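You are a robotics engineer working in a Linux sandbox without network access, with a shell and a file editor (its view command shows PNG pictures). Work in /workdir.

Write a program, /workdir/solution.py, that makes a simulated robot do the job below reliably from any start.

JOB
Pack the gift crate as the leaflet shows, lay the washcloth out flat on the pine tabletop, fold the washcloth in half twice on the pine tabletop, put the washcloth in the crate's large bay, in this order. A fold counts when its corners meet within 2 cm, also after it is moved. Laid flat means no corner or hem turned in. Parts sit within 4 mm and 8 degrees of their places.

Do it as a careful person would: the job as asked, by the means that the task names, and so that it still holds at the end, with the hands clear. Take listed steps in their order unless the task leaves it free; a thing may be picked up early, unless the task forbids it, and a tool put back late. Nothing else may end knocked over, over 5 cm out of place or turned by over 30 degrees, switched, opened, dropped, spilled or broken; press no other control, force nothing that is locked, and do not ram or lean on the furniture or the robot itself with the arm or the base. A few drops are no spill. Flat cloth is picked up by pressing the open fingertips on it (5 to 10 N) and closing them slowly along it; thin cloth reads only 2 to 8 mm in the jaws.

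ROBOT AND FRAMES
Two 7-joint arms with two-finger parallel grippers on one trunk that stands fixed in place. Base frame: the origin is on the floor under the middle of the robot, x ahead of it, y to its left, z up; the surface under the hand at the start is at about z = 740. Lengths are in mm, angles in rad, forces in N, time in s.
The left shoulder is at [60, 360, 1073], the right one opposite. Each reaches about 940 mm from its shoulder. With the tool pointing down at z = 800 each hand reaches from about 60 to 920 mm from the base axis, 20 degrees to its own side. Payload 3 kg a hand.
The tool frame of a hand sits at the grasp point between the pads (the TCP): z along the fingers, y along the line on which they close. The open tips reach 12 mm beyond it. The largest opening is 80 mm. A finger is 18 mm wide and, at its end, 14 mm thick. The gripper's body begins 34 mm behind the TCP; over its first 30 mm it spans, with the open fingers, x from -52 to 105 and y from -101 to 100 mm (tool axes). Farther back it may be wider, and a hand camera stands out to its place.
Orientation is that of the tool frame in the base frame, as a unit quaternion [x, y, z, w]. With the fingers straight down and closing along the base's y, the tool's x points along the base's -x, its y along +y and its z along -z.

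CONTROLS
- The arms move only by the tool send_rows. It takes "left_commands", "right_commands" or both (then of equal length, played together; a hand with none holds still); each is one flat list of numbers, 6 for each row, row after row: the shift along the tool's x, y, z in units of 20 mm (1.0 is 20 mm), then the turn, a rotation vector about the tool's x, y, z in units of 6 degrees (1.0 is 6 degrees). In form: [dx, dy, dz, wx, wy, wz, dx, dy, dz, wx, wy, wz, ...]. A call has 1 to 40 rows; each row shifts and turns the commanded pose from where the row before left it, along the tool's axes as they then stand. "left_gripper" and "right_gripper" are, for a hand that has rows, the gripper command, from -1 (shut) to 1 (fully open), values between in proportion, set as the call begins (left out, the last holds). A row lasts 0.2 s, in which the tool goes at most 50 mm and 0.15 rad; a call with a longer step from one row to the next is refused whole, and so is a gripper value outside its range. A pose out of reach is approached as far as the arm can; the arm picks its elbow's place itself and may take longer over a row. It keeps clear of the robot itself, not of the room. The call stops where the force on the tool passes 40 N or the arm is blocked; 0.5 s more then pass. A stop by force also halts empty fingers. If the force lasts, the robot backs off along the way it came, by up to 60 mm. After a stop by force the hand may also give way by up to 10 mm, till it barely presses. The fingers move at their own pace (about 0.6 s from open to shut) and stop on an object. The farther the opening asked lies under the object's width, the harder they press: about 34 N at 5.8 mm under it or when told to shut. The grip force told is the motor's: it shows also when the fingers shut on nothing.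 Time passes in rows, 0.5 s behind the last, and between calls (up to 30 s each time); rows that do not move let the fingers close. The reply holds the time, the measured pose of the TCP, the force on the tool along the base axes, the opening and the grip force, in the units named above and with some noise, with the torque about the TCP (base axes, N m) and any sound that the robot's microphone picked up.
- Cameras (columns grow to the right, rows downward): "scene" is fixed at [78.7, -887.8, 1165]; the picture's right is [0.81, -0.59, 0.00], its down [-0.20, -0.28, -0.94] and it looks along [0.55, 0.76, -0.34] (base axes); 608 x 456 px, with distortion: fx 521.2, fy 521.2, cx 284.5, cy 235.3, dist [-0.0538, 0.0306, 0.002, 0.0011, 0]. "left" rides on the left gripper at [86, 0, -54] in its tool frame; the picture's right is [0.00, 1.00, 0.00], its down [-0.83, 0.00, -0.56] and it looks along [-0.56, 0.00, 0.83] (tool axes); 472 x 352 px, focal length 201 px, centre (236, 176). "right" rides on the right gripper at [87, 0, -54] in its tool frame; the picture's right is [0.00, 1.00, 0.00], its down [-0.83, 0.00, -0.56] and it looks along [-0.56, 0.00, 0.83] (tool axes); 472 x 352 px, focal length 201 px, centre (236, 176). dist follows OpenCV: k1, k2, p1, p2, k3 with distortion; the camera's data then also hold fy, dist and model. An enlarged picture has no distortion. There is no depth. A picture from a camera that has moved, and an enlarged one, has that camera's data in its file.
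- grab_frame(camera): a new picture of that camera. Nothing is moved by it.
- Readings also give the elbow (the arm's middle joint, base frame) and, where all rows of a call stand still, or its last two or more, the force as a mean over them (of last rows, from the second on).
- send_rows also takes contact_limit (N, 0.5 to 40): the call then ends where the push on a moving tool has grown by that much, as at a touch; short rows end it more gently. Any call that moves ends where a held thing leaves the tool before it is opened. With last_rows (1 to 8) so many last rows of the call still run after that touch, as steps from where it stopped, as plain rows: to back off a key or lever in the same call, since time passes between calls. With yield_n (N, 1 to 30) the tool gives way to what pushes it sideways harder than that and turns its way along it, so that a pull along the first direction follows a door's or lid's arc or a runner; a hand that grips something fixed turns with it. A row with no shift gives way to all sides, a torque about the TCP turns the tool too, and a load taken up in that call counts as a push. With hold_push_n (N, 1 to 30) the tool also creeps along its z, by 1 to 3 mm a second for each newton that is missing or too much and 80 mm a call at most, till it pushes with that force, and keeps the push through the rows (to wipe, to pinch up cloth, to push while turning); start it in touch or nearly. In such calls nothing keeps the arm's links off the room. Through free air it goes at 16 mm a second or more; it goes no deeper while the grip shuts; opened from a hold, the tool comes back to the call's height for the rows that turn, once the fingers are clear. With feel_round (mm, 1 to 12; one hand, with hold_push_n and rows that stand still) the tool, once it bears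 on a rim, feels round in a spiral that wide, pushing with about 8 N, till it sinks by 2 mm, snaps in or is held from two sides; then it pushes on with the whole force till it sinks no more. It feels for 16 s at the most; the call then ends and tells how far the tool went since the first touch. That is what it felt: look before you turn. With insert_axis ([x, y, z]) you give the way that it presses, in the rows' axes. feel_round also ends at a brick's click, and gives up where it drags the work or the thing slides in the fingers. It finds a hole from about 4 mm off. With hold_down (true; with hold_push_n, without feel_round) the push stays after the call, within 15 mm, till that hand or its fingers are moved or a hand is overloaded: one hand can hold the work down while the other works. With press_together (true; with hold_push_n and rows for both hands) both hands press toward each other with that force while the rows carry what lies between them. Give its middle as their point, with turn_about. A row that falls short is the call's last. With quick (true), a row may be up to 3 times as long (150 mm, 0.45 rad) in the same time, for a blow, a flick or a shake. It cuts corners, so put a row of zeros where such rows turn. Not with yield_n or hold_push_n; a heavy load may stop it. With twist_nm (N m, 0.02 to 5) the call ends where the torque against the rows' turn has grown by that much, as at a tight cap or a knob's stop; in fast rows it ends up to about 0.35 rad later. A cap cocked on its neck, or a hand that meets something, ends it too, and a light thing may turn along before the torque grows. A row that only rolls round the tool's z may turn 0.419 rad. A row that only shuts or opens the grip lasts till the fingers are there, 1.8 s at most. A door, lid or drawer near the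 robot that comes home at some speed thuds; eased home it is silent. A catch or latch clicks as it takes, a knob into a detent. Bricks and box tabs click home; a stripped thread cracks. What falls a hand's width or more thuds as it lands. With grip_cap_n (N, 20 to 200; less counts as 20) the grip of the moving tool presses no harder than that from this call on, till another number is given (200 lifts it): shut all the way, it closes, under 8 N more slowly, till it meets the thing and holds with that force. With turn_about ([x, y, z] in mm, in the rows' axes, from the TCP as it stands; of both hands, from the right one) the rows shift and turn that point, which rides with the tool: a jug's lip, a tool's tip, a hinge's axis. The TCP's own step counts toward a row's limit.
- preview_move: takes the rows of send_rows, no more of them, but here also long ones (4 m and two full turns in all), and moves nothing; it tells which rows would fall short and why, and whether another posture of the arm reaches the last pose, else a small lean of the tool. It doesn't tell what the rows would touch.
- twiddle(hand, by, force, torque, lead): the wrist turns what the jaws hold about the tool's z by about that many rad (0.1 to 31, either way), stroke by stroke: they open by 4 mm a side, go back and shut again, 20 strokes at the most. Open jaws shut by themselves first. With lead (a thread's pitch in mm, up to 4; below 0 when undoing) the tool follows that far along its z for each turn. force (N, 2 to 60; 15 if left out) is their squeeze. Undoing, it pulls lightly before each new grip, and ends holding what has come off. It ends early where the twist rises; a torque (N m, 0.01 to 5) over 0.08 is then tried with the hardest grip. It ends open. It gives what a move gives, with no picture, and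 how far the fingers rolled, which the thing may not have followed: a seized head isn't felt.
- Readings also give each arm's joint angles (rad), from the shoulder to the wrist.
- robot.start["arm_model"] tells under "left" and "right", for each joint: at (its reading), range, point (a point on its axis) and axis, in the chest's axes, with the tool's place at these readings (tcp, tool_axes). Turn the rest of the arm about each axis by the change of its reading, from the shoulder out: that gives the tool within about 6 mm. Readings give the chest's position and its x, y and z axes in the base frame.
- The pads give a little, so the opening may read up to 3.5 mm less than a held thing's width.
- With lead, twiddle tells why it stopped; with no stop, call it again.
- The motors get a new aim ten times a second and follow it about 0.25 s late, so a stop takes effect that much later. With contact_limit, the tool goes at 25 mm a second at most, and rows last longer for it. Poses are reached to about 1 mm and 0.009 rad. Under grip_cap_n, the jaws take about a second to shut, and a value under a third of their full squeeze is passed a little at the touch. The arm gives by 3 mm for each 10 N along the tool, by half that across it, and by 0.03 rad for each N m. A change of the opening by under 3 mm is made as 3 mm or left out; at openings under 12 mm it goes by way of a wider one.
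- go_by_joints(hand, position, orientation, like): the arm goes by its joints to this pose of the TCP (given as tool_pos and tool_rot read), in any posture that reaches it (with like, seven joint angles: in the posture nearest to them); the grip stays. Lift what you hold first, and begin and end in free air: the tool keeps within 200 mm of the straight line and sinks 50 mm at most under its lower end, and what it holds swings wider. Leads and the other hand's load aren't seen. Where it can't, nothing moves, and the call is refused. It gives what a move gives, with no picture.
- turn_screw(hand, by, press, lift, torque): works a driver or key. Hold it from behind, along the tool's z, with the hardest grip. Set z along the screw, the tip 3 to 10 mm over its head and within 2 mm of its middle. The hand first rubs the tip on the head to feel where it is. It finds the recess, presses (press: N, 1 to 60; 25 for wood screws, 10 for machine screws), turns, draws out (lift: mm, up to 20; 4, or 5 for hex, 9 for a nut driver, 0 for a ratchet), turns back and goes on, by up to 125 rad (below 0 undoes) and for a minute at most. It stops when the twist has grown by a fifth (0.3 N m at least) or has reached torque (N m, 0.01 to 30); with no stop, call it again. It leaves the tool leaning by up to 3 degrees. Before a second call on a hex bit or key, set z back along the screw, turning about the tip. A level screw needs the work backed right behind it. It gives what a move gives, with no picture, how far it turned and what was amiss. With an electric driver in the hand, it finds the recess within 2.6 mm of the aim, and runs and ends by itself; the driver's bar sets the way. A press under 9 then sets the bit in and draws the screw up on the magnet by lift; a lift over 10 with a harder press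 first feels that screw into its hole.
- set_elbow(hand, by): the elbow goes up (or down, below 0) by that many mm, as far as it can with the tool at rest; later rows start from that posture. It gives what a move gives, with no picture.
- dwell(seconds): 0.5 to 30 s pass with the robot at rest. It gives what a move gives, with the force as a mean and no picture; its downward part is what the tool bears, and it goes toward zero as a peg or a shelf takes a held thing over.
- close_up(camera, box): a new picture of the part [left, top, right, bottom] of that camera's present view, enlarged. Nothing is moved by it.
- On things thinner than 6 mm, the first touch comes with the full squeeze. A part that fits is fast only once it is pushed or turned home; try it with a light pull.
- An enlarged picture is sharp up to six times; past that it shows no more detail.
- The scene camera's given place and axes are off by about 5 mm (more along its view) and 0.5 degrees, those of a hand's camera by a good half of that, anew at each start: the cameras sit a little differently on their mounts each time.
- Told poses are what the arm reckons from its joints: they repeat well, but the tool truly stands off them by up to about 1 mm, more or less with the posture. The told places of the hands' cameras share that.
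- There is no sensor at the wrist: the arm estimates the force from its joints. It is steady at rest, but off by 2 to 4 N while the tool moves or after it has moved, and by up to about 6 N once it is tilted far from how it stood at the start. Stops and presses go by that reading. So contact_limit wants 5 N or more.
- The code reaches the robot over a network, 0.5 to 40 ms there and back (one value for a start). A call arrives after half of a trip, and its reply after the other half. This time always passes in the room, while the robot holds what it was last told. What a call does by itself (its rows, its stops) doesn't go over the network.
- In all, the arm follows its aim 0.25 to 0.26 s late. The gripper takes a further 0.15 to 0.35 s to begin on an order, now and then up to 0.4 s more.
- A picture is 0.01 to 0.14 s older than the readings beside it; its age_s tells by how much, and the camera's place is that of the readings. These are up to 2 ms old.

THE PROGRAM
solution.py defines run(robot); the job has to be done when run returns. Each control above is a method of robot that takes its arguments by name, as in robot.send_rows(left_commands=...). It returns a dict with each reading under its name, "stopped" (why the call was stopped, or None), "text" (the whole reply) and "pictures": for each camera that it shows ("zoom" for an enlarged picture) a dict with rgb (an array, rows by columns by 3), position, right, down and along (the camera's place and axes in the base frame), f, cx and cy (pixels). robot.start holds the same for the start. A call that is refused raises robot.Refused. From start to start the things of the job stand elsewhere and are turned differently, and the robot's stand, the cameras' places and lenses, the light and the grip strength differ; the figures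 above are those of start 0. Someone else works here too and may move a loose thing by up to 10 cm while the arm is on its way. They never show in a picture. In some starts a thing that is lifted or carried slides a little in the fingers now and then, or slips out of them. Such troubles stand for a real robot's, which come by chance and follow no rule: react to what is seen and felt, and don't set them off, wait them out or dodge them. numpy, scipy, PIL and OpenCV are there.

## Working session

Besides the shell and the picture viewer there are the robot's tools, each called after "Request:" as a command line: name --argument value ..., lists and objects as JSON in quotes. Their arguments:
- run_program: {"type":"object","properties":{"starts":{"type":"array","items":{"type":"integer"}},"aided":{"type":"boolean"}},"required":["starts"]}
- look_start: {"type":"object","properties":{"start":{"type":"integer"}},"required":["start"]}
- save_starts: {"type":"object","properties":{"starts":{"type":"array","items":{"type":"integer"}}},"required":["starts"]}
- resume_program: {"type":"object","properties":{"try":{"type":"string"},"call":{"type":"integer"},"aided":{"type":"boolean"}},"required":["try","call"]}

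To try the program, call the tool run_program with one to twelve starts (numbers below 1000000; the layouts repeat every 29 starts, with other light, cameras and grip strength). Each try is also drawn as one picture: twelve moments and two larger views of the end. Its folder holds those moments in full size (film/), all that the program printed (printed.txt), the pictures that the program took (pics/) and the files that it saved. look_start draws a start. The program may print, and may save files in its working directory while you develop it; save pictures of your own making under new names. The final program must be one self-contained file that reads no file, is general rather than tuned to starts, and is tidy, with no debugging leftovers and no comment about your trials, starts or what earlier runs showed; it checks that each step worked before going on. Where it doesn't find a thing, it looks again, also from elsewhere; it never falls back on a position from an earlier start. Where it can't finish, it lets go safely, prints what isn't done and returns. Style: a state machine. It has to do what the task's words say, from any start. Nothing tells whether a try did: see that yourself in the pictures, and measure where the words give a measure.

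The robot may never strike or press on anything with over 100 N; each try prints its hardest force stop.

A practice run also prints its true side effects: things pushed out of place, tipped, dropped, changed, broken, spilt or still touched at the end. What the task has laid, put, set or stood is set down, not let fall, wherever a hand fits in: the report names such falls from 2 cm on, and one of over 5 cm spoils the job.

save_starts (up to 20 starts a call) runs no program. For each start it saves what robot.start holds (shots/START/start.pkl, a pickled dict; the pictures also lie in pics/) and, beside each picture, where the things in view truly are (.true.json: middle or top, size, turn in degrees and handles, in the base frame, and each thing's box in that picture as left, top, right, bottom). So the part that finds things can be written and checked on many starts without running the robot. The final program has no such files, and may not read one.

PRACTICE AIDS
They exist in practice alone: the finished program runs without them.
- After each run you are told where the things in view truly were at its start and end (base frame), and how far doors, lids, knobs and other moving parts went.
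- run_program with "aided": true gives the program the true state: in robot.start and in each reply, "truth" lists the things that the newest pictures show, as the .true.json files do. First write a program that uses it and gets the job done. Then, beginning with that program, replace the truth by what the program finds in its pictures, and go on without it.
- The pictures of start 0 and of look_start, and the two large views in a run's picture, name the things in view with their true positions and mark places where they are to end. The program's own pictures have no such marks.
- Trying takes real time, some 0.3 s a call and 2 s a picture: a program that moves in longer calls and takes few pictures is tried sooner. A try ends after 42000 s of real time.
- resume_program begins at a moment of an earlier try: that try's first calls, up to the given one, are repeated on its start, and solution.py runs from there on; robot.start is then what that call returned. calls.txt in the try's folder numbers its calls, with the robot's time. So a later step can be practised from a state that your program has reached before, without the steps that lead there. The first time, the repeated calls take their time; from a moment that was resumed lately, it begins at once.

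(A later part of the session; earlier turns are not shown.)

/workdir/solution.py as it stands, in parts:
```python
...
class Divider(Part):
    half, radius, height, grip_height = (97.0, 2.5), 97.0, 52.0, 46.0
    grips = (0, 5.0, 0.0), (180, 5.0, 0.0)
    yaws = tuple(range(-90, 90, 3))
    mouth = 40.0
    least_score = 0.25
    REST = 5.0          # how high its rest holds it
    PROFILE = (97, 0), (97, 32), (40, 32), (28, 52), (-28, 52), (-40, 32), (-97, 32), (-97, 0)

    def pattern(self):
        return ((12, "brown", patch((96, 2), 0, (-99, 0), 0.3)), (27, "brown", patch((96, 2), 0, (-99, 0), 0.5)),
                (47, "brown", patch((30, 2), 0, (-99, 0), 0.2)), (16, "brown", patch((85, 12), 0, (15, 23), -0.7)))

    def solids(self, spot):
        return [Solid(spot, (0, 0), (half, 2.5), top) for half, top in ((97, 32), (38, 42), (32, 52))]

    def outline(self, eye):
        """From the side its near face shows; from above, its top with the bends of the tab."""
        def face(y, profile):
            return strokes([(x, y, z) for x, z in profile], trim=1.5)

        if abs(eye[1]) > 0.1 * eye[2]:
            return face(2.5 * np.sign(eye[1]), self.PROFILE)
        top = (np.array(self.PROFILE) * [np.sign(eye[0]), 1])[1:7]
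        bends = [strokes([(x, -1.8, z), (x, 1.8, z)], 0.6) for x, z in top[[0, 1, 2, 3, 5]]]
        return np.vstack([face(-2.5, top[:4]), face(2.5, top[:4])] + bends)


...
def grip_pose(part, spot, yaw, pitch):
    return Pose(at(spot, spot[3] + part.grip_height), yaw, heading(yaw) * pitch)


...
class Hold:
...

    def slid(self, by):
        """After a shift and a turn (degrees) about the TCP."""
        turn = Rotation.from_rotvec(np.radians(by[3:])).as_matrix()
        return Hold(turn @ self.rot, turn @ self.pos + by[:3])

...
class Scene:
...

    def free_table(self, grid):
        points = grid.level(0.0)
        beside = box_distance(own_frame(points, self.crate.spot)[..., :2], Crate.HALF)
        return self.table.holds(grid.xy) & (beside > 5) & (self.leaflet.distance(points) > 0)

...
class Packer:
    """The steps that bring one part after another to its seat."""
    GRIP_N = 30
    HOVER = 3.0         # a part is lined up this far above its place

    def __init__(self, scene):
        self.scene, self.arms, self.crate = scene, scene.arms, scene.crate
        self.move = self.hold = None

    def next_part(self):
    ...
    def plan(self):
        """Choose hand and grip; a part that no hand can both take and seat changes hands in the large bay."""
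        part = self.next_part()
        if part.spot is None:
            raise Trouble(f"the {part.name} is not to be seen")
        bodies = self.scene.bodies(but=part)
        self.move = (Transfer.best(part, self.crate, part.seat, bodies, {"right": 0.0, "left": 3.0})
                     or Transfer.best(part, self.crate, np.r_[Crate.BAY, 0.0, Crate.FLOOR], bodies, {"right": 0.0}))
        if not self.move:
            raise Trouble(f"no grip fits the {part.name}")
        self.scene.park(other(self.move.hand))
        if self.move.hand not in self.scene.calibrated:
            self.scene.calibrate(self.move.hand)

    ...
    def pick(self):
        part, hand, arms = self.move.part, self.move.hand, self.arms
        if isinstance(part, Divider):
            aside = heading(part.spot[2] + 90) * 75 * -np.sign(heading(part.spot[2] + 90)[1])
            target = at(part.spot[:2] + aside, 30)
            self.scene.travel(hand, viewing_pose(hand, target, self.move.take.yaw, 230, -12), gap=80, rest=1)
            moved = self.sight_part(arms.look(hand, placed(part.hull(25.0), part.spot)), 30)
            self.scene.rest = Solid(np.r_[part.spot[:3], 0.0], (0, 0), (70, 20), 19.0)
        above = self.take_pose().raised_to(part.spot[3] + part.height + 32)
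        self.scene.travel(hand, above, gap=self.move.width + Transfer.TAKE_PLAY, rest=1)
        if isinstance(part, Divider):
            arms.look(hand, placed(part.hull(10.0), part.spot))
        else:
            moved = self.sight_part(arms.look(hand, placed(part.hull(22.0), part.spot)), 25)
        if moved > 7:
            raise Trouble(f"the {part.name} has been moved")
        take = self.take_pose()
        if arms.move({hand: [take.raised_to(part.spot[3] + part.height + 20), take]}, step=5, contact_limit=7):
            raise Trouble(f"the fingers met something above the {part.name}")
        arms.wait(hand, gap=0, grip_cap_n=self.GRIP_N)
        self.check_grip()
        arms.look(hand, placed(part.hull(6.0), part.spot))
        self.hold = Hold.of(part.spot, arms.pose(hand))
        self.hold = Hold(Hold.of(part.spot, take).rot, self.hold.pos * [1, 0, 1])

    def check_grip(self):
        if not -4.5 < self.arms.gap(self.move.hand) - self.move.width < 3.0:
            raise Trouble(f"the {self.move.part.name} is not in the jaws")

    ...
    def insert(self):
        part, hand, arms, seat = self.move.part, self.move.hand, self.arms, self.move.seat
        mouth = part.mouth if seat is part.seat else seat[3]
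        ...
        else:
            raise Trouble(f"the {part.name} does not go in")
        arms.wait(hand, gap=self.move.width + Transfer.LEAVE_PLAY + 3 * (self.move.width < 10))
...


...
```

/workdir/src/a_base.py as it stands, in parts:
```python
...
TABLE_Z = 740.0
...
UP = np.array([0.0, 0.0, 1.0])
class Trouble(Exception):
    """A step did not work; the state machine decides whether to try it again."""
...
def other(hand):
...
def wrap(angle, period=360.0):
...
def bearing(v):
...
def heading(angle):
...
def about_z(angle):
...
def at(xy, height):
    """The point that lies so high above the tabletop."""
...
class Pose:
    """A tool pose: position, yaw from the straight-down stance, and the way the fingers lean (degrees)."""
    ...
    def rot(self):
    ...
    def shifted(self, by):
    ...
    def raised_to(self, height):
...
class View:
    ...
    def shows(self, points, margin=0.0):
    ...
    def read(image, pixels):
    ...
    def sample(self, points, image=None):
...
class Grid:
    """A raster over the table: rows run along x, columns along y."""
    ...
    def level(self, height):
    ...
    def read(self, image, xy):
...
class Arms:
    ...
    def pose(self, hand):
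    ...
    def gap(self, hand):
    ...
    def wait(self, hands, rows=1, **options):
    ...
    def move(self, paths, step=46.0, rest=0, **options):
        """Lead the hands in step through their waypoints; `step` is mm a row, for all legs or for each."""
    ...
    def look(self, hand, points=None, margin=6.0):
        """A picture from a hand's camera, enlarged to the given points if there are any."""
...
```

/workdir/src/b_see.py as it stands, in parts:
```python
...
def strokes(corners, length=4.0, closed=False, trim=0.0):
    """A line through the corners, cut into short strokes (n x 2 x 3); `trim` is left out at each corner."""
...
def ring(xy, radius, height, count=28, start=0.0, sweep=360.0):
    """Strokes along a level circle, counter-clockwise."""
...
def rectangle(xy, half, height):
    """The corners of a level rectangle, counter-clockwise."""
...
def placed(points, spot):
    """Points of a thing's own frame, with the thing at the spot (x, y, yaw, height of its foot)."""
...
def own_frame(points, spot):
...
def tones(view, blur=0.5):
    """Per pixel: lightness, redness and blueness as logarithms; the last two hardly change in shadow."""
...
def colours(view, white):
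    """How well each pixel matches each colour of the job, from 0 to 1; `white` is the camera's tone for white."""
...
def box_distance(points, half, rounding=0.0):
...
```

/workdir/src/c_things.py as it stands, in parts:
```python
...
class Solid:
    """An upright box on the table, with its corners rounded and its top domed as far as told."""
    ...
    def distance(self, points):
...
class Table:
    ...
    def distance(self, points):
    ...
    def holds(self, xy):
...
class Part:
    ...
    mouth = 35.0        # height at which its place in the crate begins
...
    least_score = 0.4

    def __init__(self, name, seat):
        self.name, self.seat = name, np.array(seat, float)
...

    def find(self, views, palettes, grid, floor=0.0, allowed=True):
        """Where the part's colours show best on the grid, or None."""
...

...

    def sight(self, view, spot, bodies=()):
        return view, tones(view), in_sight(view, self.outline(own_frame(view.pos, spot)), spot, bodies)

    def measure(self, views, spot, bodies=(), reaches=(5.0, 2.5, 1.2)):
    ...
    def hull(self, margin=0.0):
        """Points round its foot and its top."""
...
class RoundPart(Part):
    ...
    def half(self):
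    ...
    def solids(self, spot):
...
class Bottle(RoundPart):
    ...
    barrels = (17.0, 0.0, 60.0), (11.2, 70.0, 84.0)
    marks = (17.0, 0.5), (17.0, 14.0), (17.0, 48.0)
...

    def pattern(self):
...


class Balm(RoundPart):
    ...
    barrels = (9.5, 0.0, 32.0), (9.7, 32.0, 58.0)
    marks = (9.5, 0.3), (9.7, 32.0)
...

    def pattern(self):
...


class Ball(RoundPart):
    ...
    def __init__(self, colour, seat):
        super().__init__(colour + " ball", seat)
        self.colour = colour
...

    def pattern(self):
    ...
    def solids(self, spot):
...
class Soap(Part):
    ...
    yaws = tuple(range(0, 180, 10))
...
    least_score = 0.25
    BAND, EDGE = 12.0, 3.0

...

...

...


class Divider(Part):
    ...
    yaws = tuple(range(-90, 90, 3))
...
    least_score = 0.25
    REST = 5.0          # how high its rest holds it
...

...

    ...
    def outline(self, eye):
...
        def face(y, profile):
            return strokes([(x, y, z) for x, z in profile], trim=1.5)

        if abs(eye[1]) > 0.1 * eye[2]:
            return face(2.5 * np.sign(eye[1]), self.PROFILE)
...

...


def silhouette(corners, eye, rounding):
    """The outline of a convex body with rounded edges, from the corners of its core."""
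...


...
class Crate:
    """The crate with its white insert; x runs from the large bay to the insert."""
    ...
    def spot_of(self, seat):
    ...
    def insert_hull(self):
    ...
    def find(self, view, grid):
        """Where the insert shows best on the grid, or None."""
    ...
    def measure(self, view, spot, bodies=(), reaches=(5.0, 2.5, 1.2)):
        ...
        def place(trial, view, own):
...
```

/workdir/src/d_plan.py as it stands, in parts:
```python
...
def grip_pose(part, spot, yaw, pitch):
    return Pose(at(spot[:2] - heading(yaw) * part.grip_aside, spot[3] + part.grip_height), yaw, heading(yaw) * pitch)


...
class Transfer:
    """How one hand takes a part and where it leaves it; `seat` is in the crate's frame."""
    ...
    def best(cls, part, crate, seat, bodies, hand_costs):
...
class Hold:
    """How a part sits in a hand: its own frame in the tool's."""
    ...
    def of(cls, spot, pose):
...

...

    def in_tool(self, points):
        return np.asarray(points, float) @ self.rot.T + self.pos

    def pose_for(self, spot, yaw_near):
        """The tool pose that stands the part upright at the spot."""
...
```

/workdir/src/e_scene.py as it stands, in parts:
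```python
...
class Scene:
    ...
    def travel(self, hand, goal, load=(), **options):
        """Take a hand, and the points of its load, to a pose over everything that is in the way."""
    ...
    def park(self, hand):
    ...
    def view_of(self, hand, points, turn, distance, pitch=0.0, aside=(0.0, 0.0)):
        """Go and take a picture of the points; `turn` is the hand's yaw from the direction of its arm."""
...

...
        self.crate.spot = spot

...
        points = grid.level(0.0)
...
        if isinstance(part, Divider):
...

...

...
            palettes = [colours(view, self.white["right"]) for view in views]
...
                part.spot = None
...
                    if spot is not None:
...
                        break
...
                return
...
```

```bash
cd /workdir; python3 - <<'E'
import re
s=open('src/c_things.py').read()
s=s.replace('''    least_score = 0.4

    def __init__(self, name, seat):''','''    grip_aside = 0.0    # how far from its middle, toward the hand's camera, it is gripped
    swatches = ()       # (colour, point at which it shows from any side)
    least_score = 0.4

    def __init__(self, name, seat):''')
s=s.replace('''    def sight(self, view, spot, bodies=()):
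        return view, tones(view)''','''    def shows_at(self, view, palette, spot):
        """How well the part's colours show at the spot, from 0 to 1."""
        return np.mean([view.sample(placed(ring(point[:2], 3.0, point[2], 6), spot), palette[colour])
                        for colour, point in self.swatches])

    def sight(self, view, spot, bodies=()):
        return view, tones(view)''')
s=s.replace('''    marks = (17.0, 0.5), (17.0, 14.0), (17.0, 48.0)
''','''    marks = (17.0, 0.5), (17.0, 14.0), (17.0, 48.0)
    swatches = [("white", (0, 0, 83))] * 2 + [("orange", np.r_[13 * heading(turn), 58]) for turn in range(0, 360, 90)]
''')
s=s.replace('''    marks = (9.5, 0.3), (9.7, 32.0)
''','''    marks = (9.5, 0.3), (9.7, 32.0)
    swatches = ("white", (0, 0, 56)), ("red", (0, 0, 8))
''')
s=s.replace('''        self.colour = colour
''','''        self.colour = colour
        self.swatches = [(colour, np.r_[12 * heading(turn), 28]) for turn in range(0, 360, 90)]
''')
s=s.replace('''    least_score = 0.25
    BAND, EDGE''','''    swatches = ("pale", (-21, 0, 38)), ("pale", (21, 0, 38))
    least_score = 0.25
    BAND, EDGE''')
s=s.replace('''    mouth = 40.0
''','''    mouth, grip_aside = 40.0, 13.0
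    swatches = [("brown", (x, 0, 16)) for x in (-80, -30, 30, 80)]
''')
a=s.index('        """From the side its near face shows;'); b=s.index('def silhouette')
s=s[:a]+'''        """From the side its near face shows; from above, both edges of its top."""
        def face(y, profile):
            return strokes([(x, y, z) for x, z in profile], trim=1.5)

        if abs(eye[1]) > 0.1 * eye[2]:
            return face(2.5 * np.sign(eye[1]), self.PROFILE)
        top = (np.array(self.PROFILE) * [np.sign(eye[0]), 1])[1:5]
        return np.vstack([face(-2.5, top), face(2.5, top)])

    def end_offset(self, view, place, side):
        """How far along and across one end stands off where `place` puts it, seen against a bright ground."""
        grid = Grid((self.half[0] - 24, -9), (self.half[0] + 12, 9), 0.1)
        points = place(np.dstack([grid.xy * [side, 1], np.full(grid.xy.shape[:2], self.PROFILE[1][1])]))
        shade = view.sample(points, tones(view, 1.0) @ np.float32([1, -0.5, 1]))
        rise = ndimage.gaussian_filter1d(shade[:100].mean(0), 3.0, order=1)
        thick = int(2 * self.half[1] / grid.step)
        first = np.argmax(rise[thick:] - rise[:-thick])
        rise = ndimage.gaussian_filter1d(shade[:, first + 10:first + thick - 10].mean(1), 4.0, order=1)
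        rise *= view.shows(points[:, first], 1.0)
        if rise.max() < 0.01:
            raise Trouble("the divider's end does not show")
        return (grid.xy[np.argmax(rise), first + thick // 2] - [self.half[0], 0]) * [side, 1]


'''+s[b:]
open('src/c_things.py','w').write(s)

s=open('src/d_plan.py').read()
s=s.replace('''    return Pose(at(spot, spot[3] + part.grip_height), yaw,''','''    return Pose(at(spot[:2] - heading(yaw) * part.grip_aside, spot[3] + part.grip_height), yaw,''')
a=s.index('    def slid(self, by)'); b=s.index('    def in_tool')
s=s[:a]+'''    def slid(self, by, turn=0.0):
        """After a shift and a turn in the part's own frame."""
        return Hold(self.rot @ about_z(turn), self.in_tool(by))

'''+s[b:]
open('src/d_plan.py','w').write(s)

s=open('src/e_scene.py').read()
a=s.index('    def free_table')
s=s[:a]+'''    def sight_crate(self, hand, screens=()):
        """Measure the crate anew from where the hand is."""
        view, screens = self.arms.look(hand, self.crate.insert_hull()), screens or self.screens(hand)
        spot, share = self.crate.measure(view, self.crate.spot, screens)
        if share < 0.5:
            raise Trouble("the crate is not where it was")
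        self.crate.spot = spot

    def floors(self, grid, part):
        """The heights at which a loose part may stand, each with where on the grid."""
        points = grid.level(0.0)
        own = own_frame(points, self.crate.spot)[..., :2]
        beside = self.table.holds(grid.xy) & (box_distance(own, Crate.HALF) > 5) & (self.leaflet.distance(points) > 0)
        if isinstance(part, Divider):
            return [(part.REST, beside)]
        return [(0.0, beside), (Crate.FLOOR, box_distance(own - Crate.BAY, Crate.BAY_HALF) < -5),
                (Crate.INSERT, box_distance(own - (98, 0), (60, 98)) < 0)]

    def survey(self, beside=-245.0):
        """Two pictures of the table to one side of the crate, and the grid that they cover."""
        middle = self.crate.spot[:2] + (-20, beside)
        area = np.vstack([rectangle(middle, (215, 135), TABLE_Z + height) for height in (0, 50)])
        views = [self.view_of("right", area, 80 * (beside < 0), 340, -15, (aside, 0)) for aside in (60, -70)]
        return views, Grid(middle - (290, 200), middle + (290, 200), 2.0)

    def find_parts(self):
        """Look for the loose parts to the crate's right, then in it and to its left."""
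        missing = [part for part in self.parts if not part.packed]
        for beside in (-245.0, 0.0, 240.0):
            views, grid = self.survey(beside)
            palettes = [colours(view, self.white["right"]) for view in views]
            for part in missing:
                part.spot = None
                for floor, allowed in self.floors(grid, part):
                    spot = part.find(views, palettes, grid, floor, allowed)
                    if spot is not None:
                        part.spot = part.measure(views, spot)[0]
                        break
            missing = [part for part in missing if part.spot is None]
            if not missing:
                return
        raise Trouble(f"the {missing[0].name} is nowhere to be seen")
'''
open('src/e_scene.py','w').write(s)
E
cat > src/f_pack.py <<'E'


# ---------------------------------------------------------------- packing the crate

class Packer:
    """The steps that bring one part after another to its seat."""
    GRIP_N = 30
    WAITING_PLACE = np.r_[Crate.BAY, 0.0, Crate.FLOOR]

    def __init__(self, scene):
        self.scene, self.arms, self.crate = scene, scene.arms, scene.crate
        self.move = self.hold = None

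    def next_part(self):
        return next((part for part in self.scene.parts if not part.packed), None)

    def plan(self):
        """Choose hand and grip; a part that no grip can both take and seat is stood in the large bay first."""
        part = self.next_part()
        bodies = self.scene.bodies(but=part)
        self.move = (Transfer.best(part, self.crate, part.seat, bodies, {"right": 0.0, "left": 3.0})
                     or Transfer.best(part, self.crate, self.WAITING_PLACE, bodies, {"right": 0.0, "left": 3.0}))
        if not self.move:
            raise Trouble(f"no grip fits the {part.name}")
        self.scene.park(other(self.move.hand))

    def sight_part(self):
        """Measure the part anew from just above it."""
        part, hand = self.move.part, self.move.hand
        view = self.arms.look(hand, placed(part.hull(15.0), part.spot))
        spot, share = part.measure([view], part.spot, self.scene.screens(hand, but=part), (7.0, 4.0, 2.0, 1.2))
        moved = np.linalg.norm(spot[:2] - part.spot[:2]) + abs(spot[2] - part.spot[2]) / 3
        if moved > 8 or share < 0.45 or part.shows_at(view, colours(view, self.scene.white[hand]), spot) < 0.25:
            raise Trouble(f"the {part.name} is not where it was")
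        part.spot = spot

    def take_pose(self):
        part, yaw = self.move.part, self.move.take.yaw
        if len(part.yaws) > 1:
            yaw += wrap(part.spot[2] - yaw, 90)
        return grip_pose(part, part.spot, yaw, self.move.pitch)

    def pick(self):
        part, hand, arms = self.move.part, self.move.hand, self.arms
        above = self.take_pose().raised_to(part.spot[3] + part.height + 32)
        self.scene.travel(hand, above, gap=self.move.width + Transfer.TAKE_PLAY, rest=1)
        self.sight_part()
        if isinstance(part, Divider):
            self.scene.rest = Solid(np.r_[part.spot[:3], 0.0], (0, 0), (70, 20), 19.0)
        take = self.take_pose()
        if arms.move({hand: [take.raised_to(part.spot[3] + part.height + 20), take]}, step=5, contact_limit=9):
            raise Trouble(f"the fingers met something above the {part.name}")
        arms.wait(hand, gap=0, grip_cap_n=self.GRIP_N)
        self.hold = Hold(Hold.of(part.spot, take).rot, Hold.of(part.spot, arms.pose(hand)).pos * [1, 0, 1])
        self.check_grip()

    def holding(self):
        return self.hold is not None and -4.5 < self.arms.gap(self.move.hand) - self.move.width < 3.0

    def check_grip(self):
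        if not self.holding():
            raise Trouble(f"the {self.move.part.name} is not in the jaws")

    def held(self, points):
        """Points of the held part in the base frame."""
        return self.arms.pose(self.move.hand).place(self.hold.in_tool(points))

    def pose_over(self, spot, height, like):
        """The pose near `like` that holds the part upright over the spot, with its foot at this height."""
        yaw = bearing((like.rot @ self.hold.rot)[:, 0])
        if len(self.move.part.yaws) > 1:
            yaw += wrap(spot[2] - yaw, 180)
        return self.hold.pose_for(np.r_[spot[:2], yaw, height], like.yaw)

    def seat_pose(self, height, offset=(0.0, 0.0)):
        return self.pose_over(self.crate.spot_of(self.move.seat + np.r_[offset, 0.0, 0.0]), height, self.move.leave)

    def carry_to(self, pose):
        part = self.move.part
        self.scene.travel(self.move.hand, pose, self.hold.in_tool(part.hull()), but=part, step=30, rest=1)
        self.check_grip()

    def carry(self):
        part, hand = self.move.part, self.move.hand
        self.arms.move({hand: self.arms.pose(hand).shifted(UP * 22)}, step=11)
        self.check_grip()
        if isinstance(part, Divider):
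            self.sight_divider()
        self.carry_to(self.seat_pose(Crate.RIM + 16))
        foot, ahead = self.held([(0, 0, 0), (1, 0, 0)])
        load = part.solids(np.r_[foot[:2], bearing(ahead - foot), foot[2] - TABLE_Z])
        self.scene.sight_crate(hand, self.scene.screens(hand, but=part) + load)

    def sight_divider(self):
        """Its slot leaves it a millimetre, so see how it sits in the jaws, with one end over the white insert."""
        part, hand = self.move.part, self.move.hand
        side = np.sign(self.hold.rot[0, 0])
        self.carry_to(self.seat_pose(Crate.RIM + 16, (64.0, 30.0 * np.sign(heading(self.move.leave.yaw)[1]))))
        view = self.arms.look(hand, self.held(rectangle((side * (part.half[0] - 6), 0), (18, 9), 32)))
        along, across = part.end_offset(view, self.held, side)
        turn = side * across / (part.half[0] - part.grip_aside)
        self.hold = self.hold.slid((along, -side * part.grip_aside * turn, 0.0), np.degrees(turn))

    def lower(self, pose):
        """Feel down toward the pose; returns how high the part's foot then is."""
        self.arms.move({self.move.hand: pose}, step=3, contact_limit=8)
        return self.held((0, 0, 0))[2] - TABLE_Z

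    def insert(self):
        part, hand, seat = self.move.part, self.move.hand, self.move.seat
        hover = (part.mouth if seat is part.seat else seat[3]) + 12
        for offset in [(0.0, 0.0)] * 2 + [1.2 * heading(angle) for angle in (0, 180, 90, 270)]:
            self.arms.move({hand: self.seat_pose(hover, offset)}, step=8)
            depth = self.lower(self.seat_pose(seat[3] - 6, offset))
            self.check_grip()
            if depth < seat[3] + 6 or seat is not part.seat:
                self.release()
                part.spot, part.packed = self.crate.spot_of(seat), seat is part.seat
                return
            if isinstance(part, Divider) and depth < Crate.INSERT - 5:
                break       # one end has caught and turned it in the jaws
            hover = depth + 12
        raise Trouble(f"the {part.name} does not go in")

    def release(self):
        part, hand = self.move.part, self.move.hand
        self.arms.wait(hand, gap=max(self.move.width + Transfer.LEAVE_PLAY, 13.0))
        self.hold = None
        self.arms.move({hand: self.arms.pose(hand).shifted(UP * (part.height - part.grip_height + 32))}, step=15)

    def put_back(self):
        """Stand what the hand still holds where it was taken from, and lift the hand clear."""
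        if self.move is None:
            return
        part, hand = self.move.part, self.move.hand
        try:
            if self.holding():
                self.carry_to(self.pose_over(part.spot, part.spot[3] + 30, self.move.take))
                self.lower(self.pose_over(part.spot, part.spot[3] - 8, self.move.take))
        finally:
            if self.hold is not None:
                if self.holding():
                    self.lower(self.arms.pose(hand).raised_to(part.grip_height - 4))
                self.release()
            self.move = None

    def check_seats(self):
        """See that every packed part stands in its seat; one that does not counts as loose again."""
        scene = self.scene
        scene.park("left")
        area = np.vstack([self.crate.insert_hull(), self.crate.insert_hull() + UP * 60])
        views = [scene.view_of("right", area, turn, 240) for turn in (170, 20)]
        palettes = [colours(view, scene.white["right"]) for view in views]
        for part in scene.parts:
            seat = self.crate.spot_of(part.seat)
            spot, _ = part.measure(views, seat, scene.screens("right", but=part)[1:])
            shown = max(part.shows_at(view, palette, seat) for view, palette in zip(views, palettes))
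            if shown < 0.25 or np.linalg.norm(spot[:2] - seat[:2]) > 5 or abs(spot[2] - seat[2]) > 10:
                part.packed = False
        if self.next_part():
            raise Trouble(f"the {self.next_part().name} is not in its seat")
E
cat dev/g8.py
```

```text
from util import *
from tr import truth
import time
exec(src())
NAME={'divider':'crate divider','soap':'guest soap','lip balm':'lip balm','bottle':'bubble bath bottle'}
for s in map(int,sys.argv[1:]):
    T=truth(s); g=lambda n:[t for t in T if t['name']==n]
    c=np.array(g("crate's large bay")[0]['top'][:2])+[64.5,0]
    S=Scene(None); S.crate.spot=np.r_[c,0,0]; S.table=Table(c[0]-203,c[1]-360,c[1]+490); S.leaflet=Leaflet(c[0]+180,c[1]+85); balls=g('gift ball')
    for p in S.parts:
        t=g(NAME[p.name])[0] if p.name in NAME else balls.pop(); p.spot=np.r_[t['centre'][:2],t['yaw'],t['foot_top_z'][0]-740]
    S.rest=Solid(np.r_[S.parts[0].spot[:3],0],(0,0),(70,20),19); t0=time.time(); o='%2d'%s
    for p in S.parts:
        B=S.bodies(but=p); m=Transfer.best(p,S.crate,p.seat,B,{'right':0,'left':3})
        if not m:
            seat=np.r_[Crate.BAY,0,5]; m=Transfer.best(p,S.crate,seat,B,{'right':0}); o+=' RELAY%s'%bool(m); p.spot=S.crate.spot_of(seat); m=Transfer.best(p,S.crate,p.seat,B,{'right':0,'left':3})
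        o+=' |%s %s p%d w%d %d>%d r%.0f,%.1f'%(p.name[:3],m.hand[0],m.pitch,m.width,m.take.yaw,m.leave.yaw,*[clearance(q.place(Gripper(None,m.width+k).skin()),B).min() for q,k in((m.take,16),(m.leave,5))]) if m else ' NONE'
        p.packed=True
    print(o,'%.0fs'%(time.time()-t0))
print(len(Gripper(None,40).skin()))
```

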